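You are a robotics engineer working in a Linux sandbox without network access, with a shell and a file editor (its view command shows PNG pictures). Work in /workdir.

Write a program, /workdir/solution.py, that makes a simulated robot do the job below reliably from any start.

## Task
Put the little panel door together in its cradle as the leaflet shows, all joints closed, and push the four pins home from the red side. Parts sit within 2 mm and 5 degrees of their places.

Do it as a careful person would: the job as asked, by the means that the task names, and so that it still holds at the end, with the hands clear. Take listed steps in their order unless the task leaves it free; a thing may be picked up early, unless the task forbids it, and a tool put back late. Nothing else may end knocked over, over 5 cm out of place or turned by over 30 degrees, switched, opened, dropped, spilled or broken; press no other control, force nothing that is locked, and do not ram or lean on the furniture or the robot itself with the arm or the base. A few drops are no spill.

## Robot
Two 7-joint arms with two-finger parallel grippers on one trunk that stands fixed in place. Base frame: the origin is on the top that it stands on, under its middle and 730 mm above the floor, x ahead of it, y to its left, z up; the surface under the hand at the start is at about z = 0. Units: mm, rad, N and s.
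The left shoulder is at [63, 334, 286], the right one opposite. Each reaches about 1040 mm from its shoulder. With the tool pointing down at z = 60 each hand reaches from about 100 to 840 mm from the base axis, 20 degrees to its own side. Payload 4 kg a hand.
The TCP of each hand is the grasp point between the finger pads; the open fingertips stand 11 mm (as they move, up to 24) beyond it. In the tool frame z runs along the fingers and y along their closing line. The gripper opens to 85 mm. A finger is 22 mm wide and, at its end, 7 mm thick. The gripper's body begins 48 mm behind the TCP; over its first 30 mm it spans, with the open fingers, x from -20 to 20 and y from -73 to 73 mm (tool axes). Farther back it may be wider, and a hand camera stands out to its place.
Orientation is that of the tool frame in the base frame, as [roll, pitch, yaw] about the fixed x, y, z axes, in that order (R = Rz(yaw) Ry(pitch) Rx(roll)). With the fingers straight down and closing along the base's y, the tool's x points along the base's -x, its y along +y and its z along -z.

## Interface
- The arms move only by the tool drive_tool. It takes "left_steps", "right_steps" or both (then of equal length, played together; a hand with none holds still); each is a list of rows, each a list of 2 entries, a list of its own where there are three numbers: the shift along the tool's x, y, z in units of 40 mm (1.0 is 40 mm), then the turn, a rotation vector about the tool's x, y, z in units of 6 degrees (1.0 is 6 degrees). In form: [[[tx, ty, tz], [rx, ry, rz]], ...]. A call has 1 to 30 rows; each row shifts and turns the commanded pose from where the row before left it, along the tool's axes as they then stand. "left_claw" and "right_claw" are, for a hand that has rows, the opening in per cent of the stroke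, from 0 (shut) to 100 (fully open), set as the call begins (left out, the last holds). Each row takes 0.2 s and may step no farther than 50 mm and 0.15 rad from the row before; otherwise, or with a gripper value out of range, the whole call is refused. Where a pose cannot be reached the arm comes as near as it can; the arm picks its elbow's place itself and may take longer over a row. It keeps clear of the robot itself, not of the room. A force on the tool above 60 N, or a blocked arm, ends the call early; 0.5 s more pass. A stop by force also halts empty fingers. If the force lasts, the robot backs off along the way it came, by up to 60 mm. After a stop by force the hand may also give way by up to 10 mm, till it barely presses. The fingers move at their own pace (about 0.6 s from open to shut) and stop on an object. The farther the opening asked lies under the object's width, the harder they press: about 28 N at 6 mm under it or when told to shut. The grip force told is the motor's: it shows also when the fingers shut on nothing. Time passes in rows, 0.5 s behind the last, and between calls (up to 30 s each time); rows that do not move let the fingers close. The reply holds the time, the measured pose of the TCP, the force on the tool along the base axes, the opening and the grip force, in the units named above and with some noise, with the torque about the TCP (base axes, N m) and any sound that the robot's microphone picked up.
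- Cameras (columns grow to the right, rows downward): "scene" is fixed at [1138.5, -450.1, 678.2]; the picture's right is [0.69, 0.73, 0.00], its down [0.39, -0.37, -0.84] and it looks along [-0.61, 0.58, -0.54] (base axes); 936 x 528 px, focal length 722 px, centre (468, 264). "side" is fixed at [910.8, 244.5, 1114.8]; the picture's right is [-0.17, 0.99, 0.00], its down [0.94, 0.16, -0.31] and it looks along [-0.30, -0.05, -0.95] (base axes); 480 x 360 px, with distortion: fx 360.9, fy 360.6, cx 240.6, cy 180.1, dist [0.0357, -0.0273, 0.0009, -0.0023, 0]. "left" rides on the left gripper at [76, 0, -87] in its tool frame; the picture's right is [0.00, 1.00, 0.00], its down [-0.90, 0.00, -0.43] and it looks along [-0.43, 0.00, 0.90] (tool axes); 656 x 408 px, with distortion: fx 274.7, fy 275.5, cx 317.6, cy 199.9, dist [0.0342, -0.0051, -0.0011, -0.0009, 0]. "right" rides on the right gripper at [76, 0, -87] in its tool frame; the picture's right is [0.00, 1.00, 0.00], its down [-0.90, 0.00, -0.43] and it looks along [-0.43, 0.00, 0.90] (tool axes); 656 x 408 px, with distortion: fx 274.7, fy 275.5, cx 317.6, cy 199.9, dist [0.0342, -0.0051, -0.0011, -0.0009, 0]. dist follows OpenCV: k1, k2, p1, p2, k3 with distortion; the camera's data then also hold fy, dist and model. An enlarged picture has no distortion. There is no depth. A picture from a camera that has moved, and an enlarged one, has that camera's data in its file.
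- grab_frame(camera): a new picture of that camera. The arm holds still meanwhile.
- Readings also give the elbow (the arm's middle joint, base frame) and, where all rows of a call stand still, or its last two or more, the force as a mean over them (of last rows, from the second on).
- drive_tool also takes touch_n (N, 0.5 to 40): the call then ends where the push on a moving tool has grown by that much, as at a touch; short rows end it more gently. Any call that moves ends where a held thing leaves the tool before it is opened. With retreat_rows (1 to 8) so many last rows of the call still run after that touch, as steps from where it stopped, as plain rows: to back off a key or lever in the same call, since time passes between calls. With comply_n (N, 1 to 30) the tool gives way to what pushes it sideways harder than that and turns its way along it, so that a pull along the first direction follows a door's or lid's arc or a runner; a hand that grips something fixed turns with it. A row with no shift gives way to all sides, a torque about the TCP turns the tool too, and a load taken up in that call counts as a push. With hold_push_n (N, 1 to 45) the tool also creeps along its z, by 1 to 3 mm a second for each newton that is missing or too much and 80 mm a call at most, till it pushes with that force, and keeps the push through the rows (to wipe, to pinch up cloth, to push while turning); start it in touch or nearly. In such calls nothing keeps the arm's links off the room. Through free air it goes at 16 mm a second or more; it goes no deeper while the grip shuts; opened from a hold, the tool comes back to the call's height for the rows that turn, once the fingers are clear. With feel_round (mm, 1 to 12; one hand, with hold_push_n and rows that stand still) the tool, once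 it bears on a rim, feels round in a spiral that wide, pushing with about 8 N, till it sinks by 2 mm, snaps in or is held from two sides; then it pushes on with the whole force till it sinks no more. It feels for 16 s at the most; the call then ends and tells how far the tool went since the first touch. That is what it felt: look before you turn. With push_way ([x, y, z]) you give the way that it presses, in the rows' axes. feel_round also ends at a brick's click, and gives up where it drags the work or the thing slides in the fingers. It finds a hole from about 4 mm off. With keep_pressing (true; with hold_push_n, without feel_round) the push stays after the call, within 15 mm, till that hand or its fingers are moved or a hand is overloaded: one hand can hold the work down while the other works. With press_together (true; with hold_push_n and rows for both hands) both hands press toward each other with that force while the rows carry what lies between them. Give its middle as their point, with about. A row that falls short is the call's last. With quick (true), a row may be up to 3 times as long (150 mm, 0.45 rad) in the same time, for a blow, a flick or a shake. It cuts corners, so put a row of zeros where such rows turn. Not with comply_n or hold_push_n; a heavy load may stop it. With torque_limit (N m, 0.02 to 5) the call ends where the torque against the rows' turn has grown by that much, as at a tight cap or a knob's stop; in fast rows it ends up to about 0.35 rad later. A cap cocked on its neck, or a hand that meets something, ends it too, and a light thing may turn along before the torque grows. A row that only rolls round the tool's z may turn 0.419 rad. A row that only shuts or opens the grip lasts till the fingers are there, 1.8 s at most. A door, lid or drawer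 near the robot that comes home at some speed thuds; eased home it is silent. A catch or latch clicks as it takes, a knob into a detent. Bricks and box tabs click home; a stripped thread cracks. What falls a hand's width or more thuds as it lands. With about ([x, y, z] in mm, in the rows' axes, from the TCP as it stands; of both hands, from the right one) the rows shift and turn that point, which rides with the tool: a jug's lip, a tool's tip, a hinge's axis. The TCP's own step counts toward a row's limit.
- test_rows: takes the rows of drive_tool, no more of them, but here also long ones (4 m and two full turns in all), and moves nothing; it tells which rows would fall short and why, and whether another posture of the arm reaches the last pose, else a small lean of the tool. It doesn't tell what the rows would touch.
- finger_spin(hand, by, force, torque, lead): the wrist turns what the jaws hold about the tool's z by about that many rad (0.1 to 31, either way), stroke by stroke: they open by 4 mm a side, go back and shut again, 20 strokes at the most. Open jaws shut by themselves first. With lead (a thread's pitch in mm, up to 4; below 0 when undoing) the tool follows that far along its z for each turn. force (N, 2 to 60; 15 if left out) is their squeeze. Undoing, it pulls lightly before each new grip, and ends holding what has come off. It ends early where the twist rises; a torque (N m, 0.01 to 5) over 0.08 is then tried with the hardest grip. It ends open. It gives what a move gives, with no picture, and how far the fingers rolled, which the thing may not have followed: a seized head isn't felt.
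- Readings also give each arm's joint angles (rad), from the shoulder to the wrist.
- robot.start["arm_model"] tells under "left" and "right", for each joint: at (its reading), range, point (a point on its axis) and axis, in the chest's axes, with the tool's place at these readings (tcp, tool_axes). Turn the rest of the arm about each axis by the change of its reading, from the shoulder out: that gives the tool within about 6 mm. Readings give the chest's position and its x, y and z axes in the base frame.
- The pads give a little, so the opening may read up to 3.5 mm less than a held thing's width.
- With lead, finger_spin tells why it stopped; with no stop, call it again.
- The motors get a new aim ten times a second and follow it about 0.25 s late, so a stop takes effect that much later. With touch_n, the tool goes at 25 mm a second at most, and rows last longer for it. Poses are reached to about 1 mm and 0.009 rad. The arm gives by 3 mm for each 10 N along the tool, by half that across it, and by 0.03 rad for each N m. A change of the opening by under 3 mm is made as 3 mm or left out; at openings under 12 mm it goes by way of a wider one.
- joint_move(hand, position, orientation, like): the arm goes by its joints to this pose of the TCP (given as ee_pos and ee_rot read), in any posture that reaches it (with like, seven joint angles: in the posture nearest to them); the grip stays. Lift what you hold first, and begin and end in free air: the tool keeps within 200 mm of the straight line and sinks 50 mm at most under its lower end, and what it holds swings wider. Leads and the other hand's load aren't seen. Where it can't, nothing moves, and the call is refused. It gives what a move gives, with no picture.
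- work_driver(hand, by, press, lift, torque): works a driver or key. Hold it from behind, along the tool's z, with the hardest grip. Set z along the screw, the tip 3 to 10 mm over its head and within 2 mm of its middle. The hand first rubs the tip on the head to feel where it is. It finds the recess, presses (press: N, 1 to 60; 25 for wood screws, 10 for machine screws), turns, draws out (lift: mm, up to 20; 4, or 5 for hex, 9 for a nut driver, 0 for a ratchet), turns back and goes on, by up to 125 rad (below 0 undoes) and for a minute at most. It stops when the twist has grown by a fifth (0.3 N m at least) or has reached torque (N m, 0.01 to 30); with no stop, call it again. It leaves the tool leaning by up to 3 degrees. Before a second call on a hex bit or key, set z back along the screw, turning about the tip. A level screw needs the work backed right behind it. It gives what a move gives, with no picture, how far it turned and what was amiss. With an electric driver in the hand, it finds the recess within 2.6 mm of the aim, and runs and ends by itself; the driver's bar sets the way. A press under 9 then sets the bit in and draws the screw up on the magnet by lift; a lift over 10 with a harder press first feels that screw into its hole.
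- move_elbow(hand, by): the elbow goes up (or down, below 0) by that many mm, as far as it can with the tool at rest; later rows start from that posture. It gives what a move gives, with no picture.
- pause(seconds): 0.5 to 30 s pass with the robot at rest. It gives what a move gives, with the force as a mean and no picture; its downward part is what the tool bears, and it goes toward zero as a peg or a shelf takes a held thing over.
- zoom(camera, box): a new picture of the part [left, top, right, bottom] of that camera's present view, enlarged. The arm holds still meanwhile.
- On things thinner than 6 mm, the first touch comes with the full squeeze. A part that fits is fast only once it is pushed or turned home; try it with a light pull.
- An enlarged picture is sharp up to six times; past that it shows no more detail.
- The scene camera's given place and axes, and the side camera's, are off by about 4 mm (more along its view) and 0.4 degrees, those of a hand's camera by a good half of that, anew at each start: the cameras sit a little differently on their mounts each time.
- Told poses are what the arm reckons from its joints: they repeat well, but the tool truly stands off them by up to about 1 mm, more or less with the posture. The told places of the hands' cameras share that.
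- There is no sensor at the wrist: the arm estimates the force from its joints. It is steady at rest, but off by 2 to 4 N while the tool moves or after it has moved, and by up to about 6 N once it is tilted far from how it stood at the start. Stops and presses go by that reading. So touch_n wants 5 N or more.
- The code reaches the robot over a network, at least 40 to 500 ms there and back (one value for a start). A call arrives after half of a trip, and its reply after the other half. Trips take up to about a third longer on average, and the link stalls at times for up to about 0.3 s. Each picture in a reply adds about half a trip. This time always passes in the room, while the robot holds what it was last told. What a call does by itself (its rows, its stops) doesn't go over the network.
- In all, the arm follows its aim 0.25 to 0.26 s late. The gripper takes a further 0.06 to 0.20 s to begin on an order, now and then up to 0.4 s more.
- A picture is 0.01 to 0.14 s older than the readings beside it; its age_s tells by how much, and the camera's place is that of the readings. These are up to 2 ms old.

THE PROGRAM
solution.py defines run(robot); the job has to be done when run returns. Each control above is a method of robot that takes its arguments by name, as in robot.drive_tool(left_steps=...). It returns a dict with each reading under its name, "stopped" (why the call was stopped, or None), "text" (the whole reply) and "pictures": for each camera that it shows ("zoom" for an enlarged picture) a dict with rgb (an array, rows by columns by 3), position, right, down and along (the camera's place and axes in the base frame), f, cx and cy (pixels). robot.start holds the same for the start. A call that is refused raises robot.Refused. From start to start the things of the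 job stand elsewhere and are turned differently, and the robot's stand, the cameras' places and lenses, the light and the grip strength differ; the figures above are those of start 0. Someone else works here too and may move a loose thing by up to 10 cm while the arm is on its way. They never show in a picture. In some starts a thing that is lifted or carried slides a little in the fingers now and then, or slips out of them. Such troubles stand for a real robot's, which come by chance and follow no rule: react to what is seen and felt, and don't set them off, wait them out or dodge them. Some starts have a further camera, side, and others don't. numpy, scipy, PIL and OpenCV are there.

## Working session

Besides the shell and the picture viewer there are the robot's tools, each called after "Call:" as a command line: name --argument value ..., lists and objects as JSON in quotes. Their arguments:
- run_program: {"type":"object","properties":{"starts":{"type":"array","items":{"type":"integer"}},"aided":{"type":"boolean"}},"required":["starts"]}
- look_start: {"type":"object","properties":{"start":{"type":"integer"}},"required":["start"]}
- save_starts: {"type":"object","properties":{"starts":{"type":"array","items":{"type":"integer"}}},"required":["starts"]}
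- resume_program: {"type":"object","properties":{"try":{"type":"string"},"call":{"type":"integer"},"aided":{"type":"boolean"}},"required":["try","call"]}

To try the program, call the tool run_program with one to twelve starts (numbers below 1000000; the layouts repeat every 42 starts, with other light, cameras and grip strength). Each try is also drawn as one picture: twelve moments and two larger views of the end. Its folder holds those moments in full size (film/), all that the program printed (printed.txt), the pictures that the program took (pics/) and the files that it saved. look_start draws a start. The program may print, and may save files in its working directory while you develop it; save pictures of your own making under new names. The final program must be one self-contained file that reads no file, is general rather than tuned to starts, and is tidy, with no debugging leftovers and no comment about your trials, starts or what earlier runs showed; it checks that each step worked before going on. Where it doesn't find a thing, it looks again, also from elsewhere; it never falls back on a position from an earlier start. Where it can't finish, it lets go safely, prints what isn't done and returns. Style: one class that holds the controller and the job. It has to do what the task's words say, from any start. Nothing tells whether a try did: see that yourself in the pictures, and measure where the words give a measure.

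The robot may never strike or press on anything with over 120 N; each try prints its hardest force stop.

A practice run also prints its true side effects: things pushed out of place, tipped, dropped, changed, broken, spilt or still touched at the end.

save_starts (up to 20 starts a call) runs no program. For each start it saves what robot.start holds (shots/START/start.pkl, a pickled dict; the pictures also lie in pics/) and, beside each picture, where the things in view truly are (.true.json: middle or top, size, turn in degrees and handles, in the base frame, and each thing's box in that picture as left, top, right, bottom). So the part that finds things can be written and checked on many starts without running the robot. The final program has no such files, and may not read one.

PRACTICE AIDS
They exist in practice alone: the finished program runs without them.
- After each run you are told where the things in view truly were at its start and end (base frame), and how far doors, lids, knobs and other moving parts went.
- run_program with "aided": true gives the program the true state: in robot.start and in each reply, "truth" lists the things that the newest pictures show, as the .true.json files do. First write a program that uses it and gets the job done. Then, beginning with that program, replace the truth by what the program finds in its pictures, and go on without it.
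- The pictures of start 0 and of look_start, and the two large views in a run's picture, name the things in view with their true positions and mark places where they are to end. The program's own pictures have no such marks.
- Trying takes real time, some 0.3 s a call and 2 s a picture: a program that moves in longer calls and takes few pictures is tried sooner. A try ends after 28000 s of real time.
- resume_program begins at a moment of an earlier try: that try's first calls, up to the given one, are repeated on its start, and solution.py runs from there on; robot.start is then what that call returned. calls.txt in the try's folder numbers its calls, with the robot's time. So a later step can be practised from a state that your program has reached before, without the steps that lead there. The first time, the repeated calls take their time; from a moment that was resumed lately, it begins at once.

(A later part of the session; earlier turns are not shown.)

```bash
cd /workdir && wc -l dev/*.py && cat build.sh && cat dev/a_geom.py dev/b_shapes.py
```

```text
   169 dev/a_geom.py
   289 dev/b_shapes.py
    60 dev/base.py
   242 dev/c_vision.py
   367 dev/d_find.py
    89 dev/d_grasp.py
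    31 dev/e1.py
   229 dev/e_motion.py
   169 dev/f_survey.py
   170 dev/g_plan.py
   483 dev/h_job.py
    11 dev/k.py
    16 dev/ld.py
   119 dev/m.py
    14 dev/m1.py
     8 dev/m2.py
    18 dev/m3.py
    16 dev/m4.py
   182 dev/old_g_job.py
    25 dev/p1.py
    15 dev/sheet.py
    10 dev/t1.py
    40 dev/tri.py
     3 dev/v1.py
     7 dev/v2.py
     8 dev/v3.py
     9 dev/v4.py
    15 dev/v5.py
    18 dev/v6.py
    18 dev/v7.py
    16 dev/w1.py
     5 dev/w2.py
    14 dev/w3.py
    14 dev/w4.py
    80 dev/y_debug.py
    48 dev/z_collect.py
     4 dev/z_run.py
  3031 total
#!/bin/bash
cd /workdir/dev && cat a_geom.py b_shapes.py c_vision.py d_find.py d_grasp.py e_motion.py f_survey.py g_plan.py h_job.py y_debug.py ${1:-z_run.py} > ../solution.py && cd .. && python3 -c "
import time; t=time.time(); import solution; print('import %.1fs'%(time.time()-t), {k:len(v.G) for k,v in solution.GRASPS.items()})"
"""Assembles the little panel door in its cradle and pins it from the red side.

Lengths are in mm, angles in rad, poses are 4 x 4 matrices in the robot's base frame.
"""
from collections import Counter
from itertools import combinations, product
from types import SimpleNamespace as Record

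import cv2
import numpy as np
from scipy.sparse.csgraph import dijkstra
from scipy.spatial import ConvexHull
from scipy.spatial.transform import Rotation

X, Y, Z = np.eye(3)
DEG = np.pi / 180
HANDS = ("left", "right")


# ---------------------------------------------------------------- poses

def unit(v):
    v = np.asarray(v, float)
    return v / np.maximum(np.linalg.norm(v, axis=-1, keepdims=True), 1e-12)


def turn(rotvec):
    return Rotation.from_rotvec(rotvec).as_matrix()


def turn_of(R):
    return Rotation.from_matrix(R).as_rotvec()


def pose(R=None, p=(0, 0, 0)):
    R = np.eye(3) if R is None else np.asarray(R, float)
    p = np.asarray(p, float)
    T = np.zeros(np.broadcast_shapes(R.shape[:-2], p.shape[:-1]) + (4, 4))
    T[..., :3, :3], T[..., :3, 3], T[..., 3, 3] = R, p, 1
    return T


def inverse(T):
    R = np.swapaxes(T[..., :3, :3], -1, -2)
    return pose(R, -(R @ T[..., :3, 3:])[..., 0])


def apply(T, points):
    return np.asarray(points, float) @ np.swapaxes(T[..., :3, :3], -1, -2) + (
        T[:3, 3] if T.ndim == 2 else T[..., None, :3, 3])


def trued(T):
    """T with the rounding errors of its rotation taken out."""
    return pose(Rotation.from_matrix(T[:3, :3]).as_matrix(), T[:3, 3])


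def shifted(T, v):
    return pose(T[..., :3, :3], T[..., :3, 3] + v)


def frame(z, y):
    """The rotation with this z axis and with its y axis as near to y as it can be."""
    z = unit(z)
    x = unit(np.cross(y, z))
    return np.stack(np.broadcast_arrays(x, np.cross(z, x), z), -1)


def between(A, B, share):
    """The poses at these shares of the straight way from A to B."""
    share = np.asarray(share, float)[..., None]
    R = A[:3, :3] @ turn(share * turn_of(A[:3, :3].T @ B[:3, :3]))
    return pose(R, A[:3, 3] + share * (B[:3, 3] - A[:3, 3]))


def apart(A, B):
    """The distance and the angle between two poses."""
    return np.linalg.norm(A[:3, 3] - B[:3, 3]), np.linalg.norm(turn_of(A[:3, :3].T @ B[:3, :3]))


def wrap(angle):
    return (angle + np.pi) % (2 * np.pi) - np.pi


def pointing_down(yaw):
    """The tool's orientation with the fingers straight down and the camera looking toward yaw."""
    return axis_turn(Z, yaw) @ np.diag([-1.0, 1, -1])


def among(item, items):
    return any(item is other for other in items)


# ---------------------------------------------------------------- arm kinematics

def axis_turn(axis, angle):
    K = np.cross(np.eye(3), axis)
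    angle = np.asarray(angle, float)[..., None, None]
    return np.eye(3) + np.sin(angle) * K + (1 - np.cos(angle)) * (K @ K)


def arm_from_model(model, chest):
    """The arm's axes with all joints at zero, in the base frame."""
    points, axes = np.array(model["point"], float), unit(model["axis"])
    tool = pose(np.array(model["tool_axes"]).T, model["tcp"])
    for i, angle in enumerate(model["at"]):
        R = axis_turn(axes[i], -angle)
        back = pose(R, points[i] - R @ points[i])
        points[i + 1:], axes[i + 1:], tool = apply(back, points[i + 1:]), axes[i + 1:] @ R.T, back @ tool
    points, axes, tool = apply(chest, points), axes @ chest[:3, :3].T, chest @ tool
    tool[:3, :3] = Rotation.from_matrix(tool[:3, :3]).as_matrix()
    return Record(points=points, axes=axes, tool=tool, limits=np.array(model["range"], float),
                  signs=np.sign(axes[:, 1] + axes[:, 2]), shoulder=np.r_[points[0, :2], points[1, 2]],
                  upper=points[3, 2] - points[1, 2], fore=points[5, 2] - points[3, 2],
                  hand=tool[2, 3] - points[5, 2])


def forward(arm, q):
    """The tool's pose, and a point on each joint's axis with that axis, at joint angles q."""
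    q = np.asarray(q, float)
    T = pose(p=np.zeros(q.shape[:-1] + (3,)))
    points, axes = [], []
    for i in range(7):
        points.append(T[..., :3, :3] @ arm.points[i] + T[..., :3, 3])
        axes.append(T[..., :3, :3] @ arm.axes[i])
        R = axis_turn(arm.axes[i], q[..., i])
        T = T @ pose(R, arm.points[i] - R @ arm.points[i])
    return T @ arm.tool, np.stack(points, -2), np.stack(axes, -2)


def postures(arm, T, swivel):
    """Joint angles that bring the tool about to T, the elbow swung from its highest place by swivel.

    Returns them with the room that is left to the nearest joint limit, below 0 if out of reach.
    """
    swivel = np.asarray(swivel, float)[..., None]
    line = T[..., :3, 3] - arm.hand * T[..., :3, 2] - arm.shoulder
    reach = np.linalg.norm(line, axis=-1, keepdims=True)
    way = line / reach
    lean = np.clip((reach ** 2 + arm.upper ** 2 - arm.fore ** 2) / (2 * reach * arm.upper), -1, 1)
    side = unit(np.cross(Z, way))
    out = np.cos(swivel) * np.cross(way, side) + np.sin(swivel) * side
    upper = lean * way + np.sqrt(1 - lean ** 2) * out
    fore = unit(line - arm.upper * upper)
    heading = np.arctan2(upper[..., 1], upper[..., 0])
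    flip = np.where(np.abs(wrap(heading - np.arctan2(way[..., 1], way[..., 0]))) > np.pi / 2, -1, 1)
    a1, a2 = wrap(heading + (flip < 0) * np.pi), flip * np.arccos(np.clip(upper[..., 2], -1, 1))
    R = axis_turn(Z, a1) @ axis_turn(Y, a2)
    v = (fore[..., None, :] @ R)[..., 0, :]
    a3, a4 = np.arctan2(v[..., 1], v[..., 0]), np.arccos(np.clip(v[..., 2], -1, 1))
    W = np.swapaxes(R @ axis_turn(Z, a3) @ axis_turn(Y, a4), -1, -2) @ T[..., :3, :3] @ arm.tool[:3, :3].T
    flip = np.where(W[..., 0, 2] < -0.5 * np.abs(W[..., 1, 2]), -1, 1)
    a5 = np.arctan2(flip * W[..., 1, 2], flip * W[..., 0, 2])
    a6 = flip * np.arccos(np.clip(W[..., 2, 2], -1, 1))
    a7 = np.arctan2(flip * W[..., 2, 1], -flip * W[..., 2, 0])
    q = np.stack(np.broadcast_arrays(a1, a2, a3, a4, a5, a6, a7), -1) * arm.signs
    room = np.minimum(q - arm.limits[:, 0], arm.limits[:, 1] - q).min(-1)
    return q, np.minimum(room, (arm.upper + arm.fore - reach[..., 0]) / 50)


def track(arm, q, T, rounds=4):
    """The joint angles nearest to q that put the tool at T."""
    q = np.array(q, float)
    for _ in range(rounds):
        now, points, axes = forward(arm, q)
        J = np.r_[np.cross(axes, now[:3, 3] - points).T / 300, axes.T]
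        error = np.r_[(T[:3, 3] - now[:3, 3]) / 300, turn_of(T[:3, :3] @ now[:3, :3].T)]
        q += J.T @ np.linalg.solve(J @ J.T + 1e-4 * np.eye(6), error)
    return q


# ---------------------------------------------------------------- boxes and clearance
# A box is a 4 x 4 pose whose last row holds its half sizes.

def span(v):
    return (-v, v) if np.isscalar(v) else v


def box(x, y, z):
    ends = np.array([span(x), span(y), span(z)], float)
    B = pose(p=ends.mean(1))
    B[3, :3] = np.abs(ends[:, 1] - ends[:, 0]) / 2
    return B


def bar(a, b, across, half_x, half_y):
    """A box from a to b, its y axis toward across."""
    a, b = np.asarray(a, float), np.asarray(b, float)
    B = pose(frame(b - a, across), (a + b) / 2)
    B[..., 3, 0], B[..., 3, 1], B[..., 3, 2] = half_x, half_y, np.linalg.norm(b - a, axis=-1) / 2
    return B


def placed(T, boxes):
    rigid = boxes.copy()
    rigid[..., 3, :3] = 0
    moved = T[..., None, :, :] @ rigid
    moved[..., 3, :3] = boxes[..., 3, :3]
    return moved


def grown(boxes, margin):
    boxes = np.array(boxes)
    boxes[..., 3, :3] += margin
    return boxes


def separation(A, B):
    """The widest gap along a separating axis for pairs of boxes, below 0 where they overlap."""
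    a, b = A[:, 3, :3], B[:, 3, :3]
    R = np.swapaxes(A[:, :3, :3], 1, 2) @ B[:, :3, :3]
    t = np.einsum("nij,ni->nj", A[:, :3, :3], B[:, :3, 3] - A[:, :3, 3])
    S = np.abs(R)
    gap = np.maximum((np.abs(t) - a - np.einsum("nij,nj->ni", S, b)).max(1),
                     (np.abs(np.einsum("nij,ni->nj", R, t)) - b - np.einsum("nij,ni->nj", S, a)).max(1))
    u, v = [1, 2, 0], [2, 0, 1]
    length = np.sqrt(np.maximum(1 - R ** 2, 0))
    cross = (np.abs(t[:, v, None] * R[:, u] - t[:, u, None] * R[:, v]) - a[:, u, None] * S[:, v]
             - a[:, v, None] * S[:, u] - b[:, None, u] * S[:, :, v] - b[:, None, v] * S[:, :, u])
    return np.maximum(gap, np.where(length > 0.05, cross / np.maximum(length, 0.05), -1e9).max((1, 2)))


def clearance(moving, fixed, cap=25.0):
    """For each set of boxes in moving (..., n, 4, 4), its least gap to the fixed boxes, at most cap."""
    flat = moving.reshape(-1, 4, 4)
    gaps = np.full(len(flat), float(cap))
    middles, size = flat[:, :3, 3].copy(), np.linalg.norm(flat[:, 3, :3], axis=1)
    if len(flat):
        low, high = (middles - size[:, None]).min(0), (middles + size[:, None]).max(0)
        fixed = fixed[separation(fixed, np.broadcast_to(box(*zip(low, high)), fixed.shape)) < cap]
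    for B in fixed:
        outside = np.maximum(np.abs((middles - B[:3, 3]) @ B[:3, :3]) - B[3, :3], 0)
        near = np.nonzero(np.einsum("nc,nc->n", outside, outside) < (size + np.maximum(gaps, 0.01)) ** 2)[0]
        if len(near):
            gaps[near] = np.minimum(gaps[near], separation(flat[near], np.broadcast_to(B, (len(near), 4, 4))))
    return gaps.reshape(moving.shape[:-2]).min(-1)


# ---------------------------------------------------------------- the robot's body

def fingertip(opening):
    """How far the fingertips stand beyond the TCP."""
    return np.sqrt(57 ** 2 - (opening / 2 - 6) ** 2) - 33


def finger_boxes(opening):
    w, tip = opening / 2, fingertip(opening)
    boxes = []
    for s in (-1, 1):
        knee = (0, s * (56 + 0.22 * w), -65 - 0.54 * w)
        boxes += [box(11, (s * w, s * (w + 7)), (tip - 38, tip)),
                  box(8, (s * (w + 7), s * (w + 13.5)), (tip - 40, tip - 7)),
                  box(15, (s * (w + 1.5), s * (w + 34)), (tip - 58, tip - 38)),
                  bar((0, s * (w + 7.5), tip - 48), (0, s * 13, -86), Y, 19.5, 6),
                  bar((0, s * (w + 27), tip - 48), knee, Y, 15, 8),
                  bar((0, s * 30, -88), np.array(knee) + (0, s * 6, -4), Y, 15, 9)]
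    return np.array(boxes)


HAND_BODY = grown([box(15, 42, (-104, -49)), box(36, 36, (-146, -102)), box((-57, -30), 18, (-121, -83)),
                   box((64, 100), 17, (-118, -83)), box((36, 70), 8, (-129, -104)),
                   box((36, 80), 42, (-166, -140)), box(41, 41, (-355, -146))], 3)
NO_BOXES = np.zeros((0, 4, 4))
ROOM = np.array([box(3000, 3000, (-200, 0)), box(75, 75, (0, 140)), box((-150, 35), 45, (140, 900)),
                 box((5, 115), (275, 385), (0, 350)), box((5, 115), (-385, -275), (0, 350))])


def wall(start, way, distance, height=2000):
    """A box over all that lies farther than distance from start, that way."""
    return bar(start + distance * way, start + (distance + 500) * way, Z, 2000, height)


def hand_boxes(opening):
    return np.concatenate([finger_boxes(opening), HAND_BODY])


def link_boxes(arm, q):
    """Boxes round the forearm and the outer half of the upper arm."""
    _, points, axes = forward(arm, q)
    ends = points[..., 2:4, :], points[..., [3, 5], :]
    way = unit(ends[1] - ends[0])
    return bar(ends[0] - 45 * way, ends[1] + 45 * way, axes[..., 3:4, :], 54, 54)


# ---------------------------------------------------------------- the things of the job

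def block(x, y, z):
    return np.array(list(product(span(x), span(y), span(z))), float)


def mirrored(points, axis):
    return [points, points * (1 - 2 * axis)]


def circle(centre, radius, normal, corners=10):
    u = np.roll(normal, 1)
    angle = np.arange(corners)[:, None] * 2 * np.pi / corners
    return np.array(centre) + radius * (np.cos(angle) * u + np.sin(angle) * np.cross(normal, u))


def patch(x, y, z):
    return block(x, y, (z, z))[[0, 2, 6, 4]]


def planes_of(pieces):
    """The face planes of convex pieces, padded to one length."""
    planes = [np.unique(np.round(ConvexHull(points).equations, 6) + 0.0, axis=0) for points in pieces]
    most = max(map(len, planes))
    return np.array([np.r_[p, np.tile([0, 0, 0, -1.0], (most - len(p), 1))] for p in planes])


def inside(planes, points):
    return ((planes[..., :3] @ points.T + planes[..., 3:]).max(1) < 1e-4).any(0)


def edges_of(points, planes):
    on = np.abs(points @ planes[:, :3].T + planes[:, 3]) < 1e-3
    for i, j in zip(*np.nonzero(np.triu(on.T.astype(int) @ on, 1) > 1)):
        ends = points[on[:, i] & on[:, j]]
        along = ends @ np.cross(planes[i, :3], planes[j, :3])
        if np.ptp(along) > 1e-3:
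            yield ends[along.argmin()], ends[along.argmax()], planes[i, :3], planes[j, :3]


def face_spots(pieces, planes, count):
    """Points spread evenly over the outer faces, as rows of place, normal and the piece's number."""
    rng = np.random.default_rng(0)
    hulls = [ConvexHull(points) for points in pieces]
    corners = np.concatenate([hull.points[hull.simplices] for hull in hulls])
    tags = np.concatenate([np.c_[hull.equations[:, :3], np.full(len(hull.simplices), i)]
                           for i, hull in enumerate(hulls)])
    area = np.linalg.norm(np.cross(corners[:, 1] - corners[:, 0], corners[:, 2] - corners[:, 0]), axis=1)
    chosen = rng.choice(len(area), 5 * count, p=area / area.sum())
    points = np.einsum("nk,nkc->nc", rng.dirichlet((1.5, 1.5, 1.5), len(chosen)), corners[chosen])
    free = ~np.any([inside(planes, points + reach * tags[chosen, :3]) for reach in (0.5, 7)], axis=0)
    return np.c_[points, tags[chosen]][free][:count]


def shape(pieces, colours, boxes, marks=(), same=(), step=7.0, smooth=False):
    """A thing's model: convex pieces with their colours, outlines marked on them, and coarse boxes.

    same lists the turns, in half turns, that leave the thing as it was.
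    """
    planes = planes_of(pieces)
    edges = [edge for points, own in zip(pieces, planes) for edge in edges_of(points, own)]
    edges += [(a, b, normal, normal) for line, normal in marks for a, b in zip(line, np.roll(line, 1, 0))]
    samples = []
    for a, b, n1, n2 in edges:
        length = np.linalg.norm(b - a)
        count = max(1, round(length / np.clip(length / 5, step / 2, step)))
        points = a + (np.arange(count)[:, None] + 0.5) / count * (b - a)
        filled = np.ones(count)
        if n1 is not n2:
            u, v = 0.1 * np.linalg.pinv(np.array([n1, n2])).T
            filled = np.sum([inside(planes, points + s * u + t * v) for s, t in product((-1, 1), repeat=2)], 0)
        samples += [np.r_[p, unit(b - a), n1, n2, length / count, f == 1] for p, f in zip(points, filled) if f % 2]
    samples, spots = np.array(samples), face_spots(pieces, planes, 150)
    colours = np.array(colours + colours[-1:] * (len(pieces) - len(colours)))
    corners = np.concatenate(pieces)
    return Record(planes=planes, points=samples[:, :3], along=samples[:, 3:6], span=samples[:, 12],
                  normals=samples[:, 6:12].reshape(-1, 2, 3), convex=samples[:, 13] > 0, smooth=smooth,
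                  spots=spots[:, :3], spot_normals=spots[:, 3:6], spot_colours=colours[spots[:, 6].astype(int)],
                  boxes=np.array(boxes), radius=np.linalg.norm(corners, axis=1).max(), corners=corners,
                  same=[pose()] + [pose(turn(np.pi * axis)) for axis in same])


OAK, BEECH, GREY, RED, WALNUT, PAPER, PLAIN = range(7)
BASE_TOP, BOARD_TOP = 40.0, 9.0
MORTISE_PITCH, RAIL_BODY, RAIL_END = 117.0, 59.0, 83.0
PIN_END, PIN_NECK = 26.0, -2.0


def cradle_shape():
    def fence(sign, top):
        return np.r_[block(85, (sign * 9.35, sign * 23.35), (40, top - 3)),
                     block(85, (sign * 12.3, sign * 23.35), (top, top))]
    stop = np.r_[block((135.6, 149.7), 20, (40, 51)), block((138.6, 149.7), 20, (54, 54))]
    return shape([block(150, 70, (0, 40)), fence(1, 64), fence(-1, 54), *mirrored(stop, X)], [BEECH],
                 [box(150, 70, (0, 40)), box(85, (9.4, 23.4), (40, 64)), box(85, (-23.4, -9.4), (40, 54)),
                  box((135.6, 150), 20, (40, 54)), box((-150, -135.6), 20, (40, 54))],
                 marks=[(patch(130, (-65, -45), 40), Z)], step=10)


def stile_shape():
    pieces = [block(135, 9, (-18, -10)), *mirrored(block(135, (3.05, 9), (-10, 18)), Y),
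              *mirrored(block((127, 135), 3.05, (-10, 18)), X), *mirrored(block((10.1, 107), 3.05, (-10, 10.3)), X)]
    holes = [(circle((x * MORTISE_PITCH, 9 * y, 6), 4.1, y * Y), y * Y) for x, y in product((-1, 1), repeat=2)]
    return shape(pieces, [OAK], [box(135, 9, 18)], marks=holes, same=[Z], step=9)


def rail_shape(end):
    tenon = np.r_[block(9.85, 2.8, (RAIL_BODY, RAIL_END - 3)), block(7.5, 1.8, (RAIL_END, RAIL_END))]
    pieces = [*mirrored(block(18, (3.05, 9), RAIL_BODY), Y), block((-18 if end else -10, 10), 3.05, RAIL_BODY),
              *mirrored(tenon, Z)]
    holes = [(circle((0, 2.8 * y, 71 * z), 4.4, y * Y), y * Y) for y, z in product((-1, 1), repeat=2)]
    return shape(pieces, [OAK], [box(18, 9, RAIL_BODY), box(9.9, 2.8, RAIL_END)], marks=holes if end else (),
                 same=[X] if end else [X, Y, Z], step=7)


def panel_shape():
    pieces = [np.r_[block(47.5, 2.6, 62.5), block(45.6, 1.3, 66.5)],
              np.r_[block(36.5, 2.6, 55.5), block(24.6, 6.9, 43.6)]]
    return shape(pieces, [WALNUT], [box(47.5, 2.6, 66.5), box(31, 7, 50)], same=[X, Y, Z], step=8)


def pin_shape():
    def lathe(*profile):
        return np.concatenate([circle((0, 0, z), r, Z, 20) for z, r in profile])
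    head = lathe((PIN_NECK, 7.1), (PIN_NECK + 0.5, 7.55), (PIN_END - 1.2, 7.55), (PIN_END, 6.5))
    shaft = lathe((-PIN_END, 1.9), (-19.5, 3.8), (PIN_NECK, 3.8))
    return shape([head, shaft], [RED, PLAIN], [box(7, 7, (PIN_NECK, PIN_END)), box(3.5, 3.5, (-PIN_END, PIN_NECK))],
                 same=[k / 12 * Z for k in range(1, 24)], step=4, smooth=True)


PANEL_STANDS, PANEL_IN_STAND = ((40, -5, 0), (-40, -100, 0)), pose(p=78.5 * Z)


def rail_board_shape():
    pieces = [block(125, 155, (0, 9)), block(110, (81, 109), (9, 35))]
    boxes = [box(125, 155, (0, 9)), box(110, (81, 109), (9, 35))]
    for at in PANEL_STANDS:
        pieces += [p + at for p in [block(55, 14, (9, 21)), *mirrored(block((40, 55), 14, (21, 49)), X)]]
        boxes += list(placed(pose(p=at), np.array([box(55, 14, (9, 21)), box((40, 55), 14, (21, 49)),
                                                   box((-55, -40), 14, (21, 49))])))
    slots = [(patch((x - 10.3, x + 10.3), (91.7, 98.3), 35), Z) for x in (-80, 0, 80)]
    return shape(pieces, [GREY, BEECH], boxes, marks=slots, step=12)


def stile_board_shape():
    holes = [(circle((-75, y, 35), 3.8, Z, 8), Z) for y in (-105, -35, 35, 105)]
    return shape([block(125, 155, (0, 9)), block((-88, -62), 125, (9, 35))], [GREY, BEECH],
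                 [box(125, 155, (0, 9)), box((-88, -62), 125, (9, 35))], marks=holes, step=12)


def leaflet_shape():
    foot, top = np.array((0, -96, 1)), np.array((0, 55, 263))
    sheet = pose(frame(np.cross(X, top - foot), top - foot), foot)
    cells = [(apply(sheet, patch((x, x + 102), (y, y + 133), 0.5)), sheet[:3, 2])
             for x, y in ((-204, 6), (0, 6), (-102, 139), (102, 139), (102, 6))]
    return shape([apply(sheet, block(210, (0, 302), 0.5))], [PAPER],
                 [bar(foot, top, Y, 210, 3), box(210, 96, (0, 2)), box(140, (20, 96), (0, 200))], marks=cells, step=16)


SHAPES = {"cradle": cradle_shape(), "stile": stile_shape(), "end rail": rail_shape(True),
          "centre rail": rail_shape(False), "panel": panel_shape(), "pin": pin_shape(),
          "rail board": rail_board_shape(), "stile board": stile_board_shape(), "leaflet": leaflet_shape()}


def thing(kind, T):
    return Record(kind=kind, shape=SHAPES[kind], T=T, out=None)


def family(kind):
    return kind.split()[-1]


def boxes_of(things):
    return np.concatenate([placed(t.T, t.shape.boxes) for t in things] + [NO_BOXES])
```

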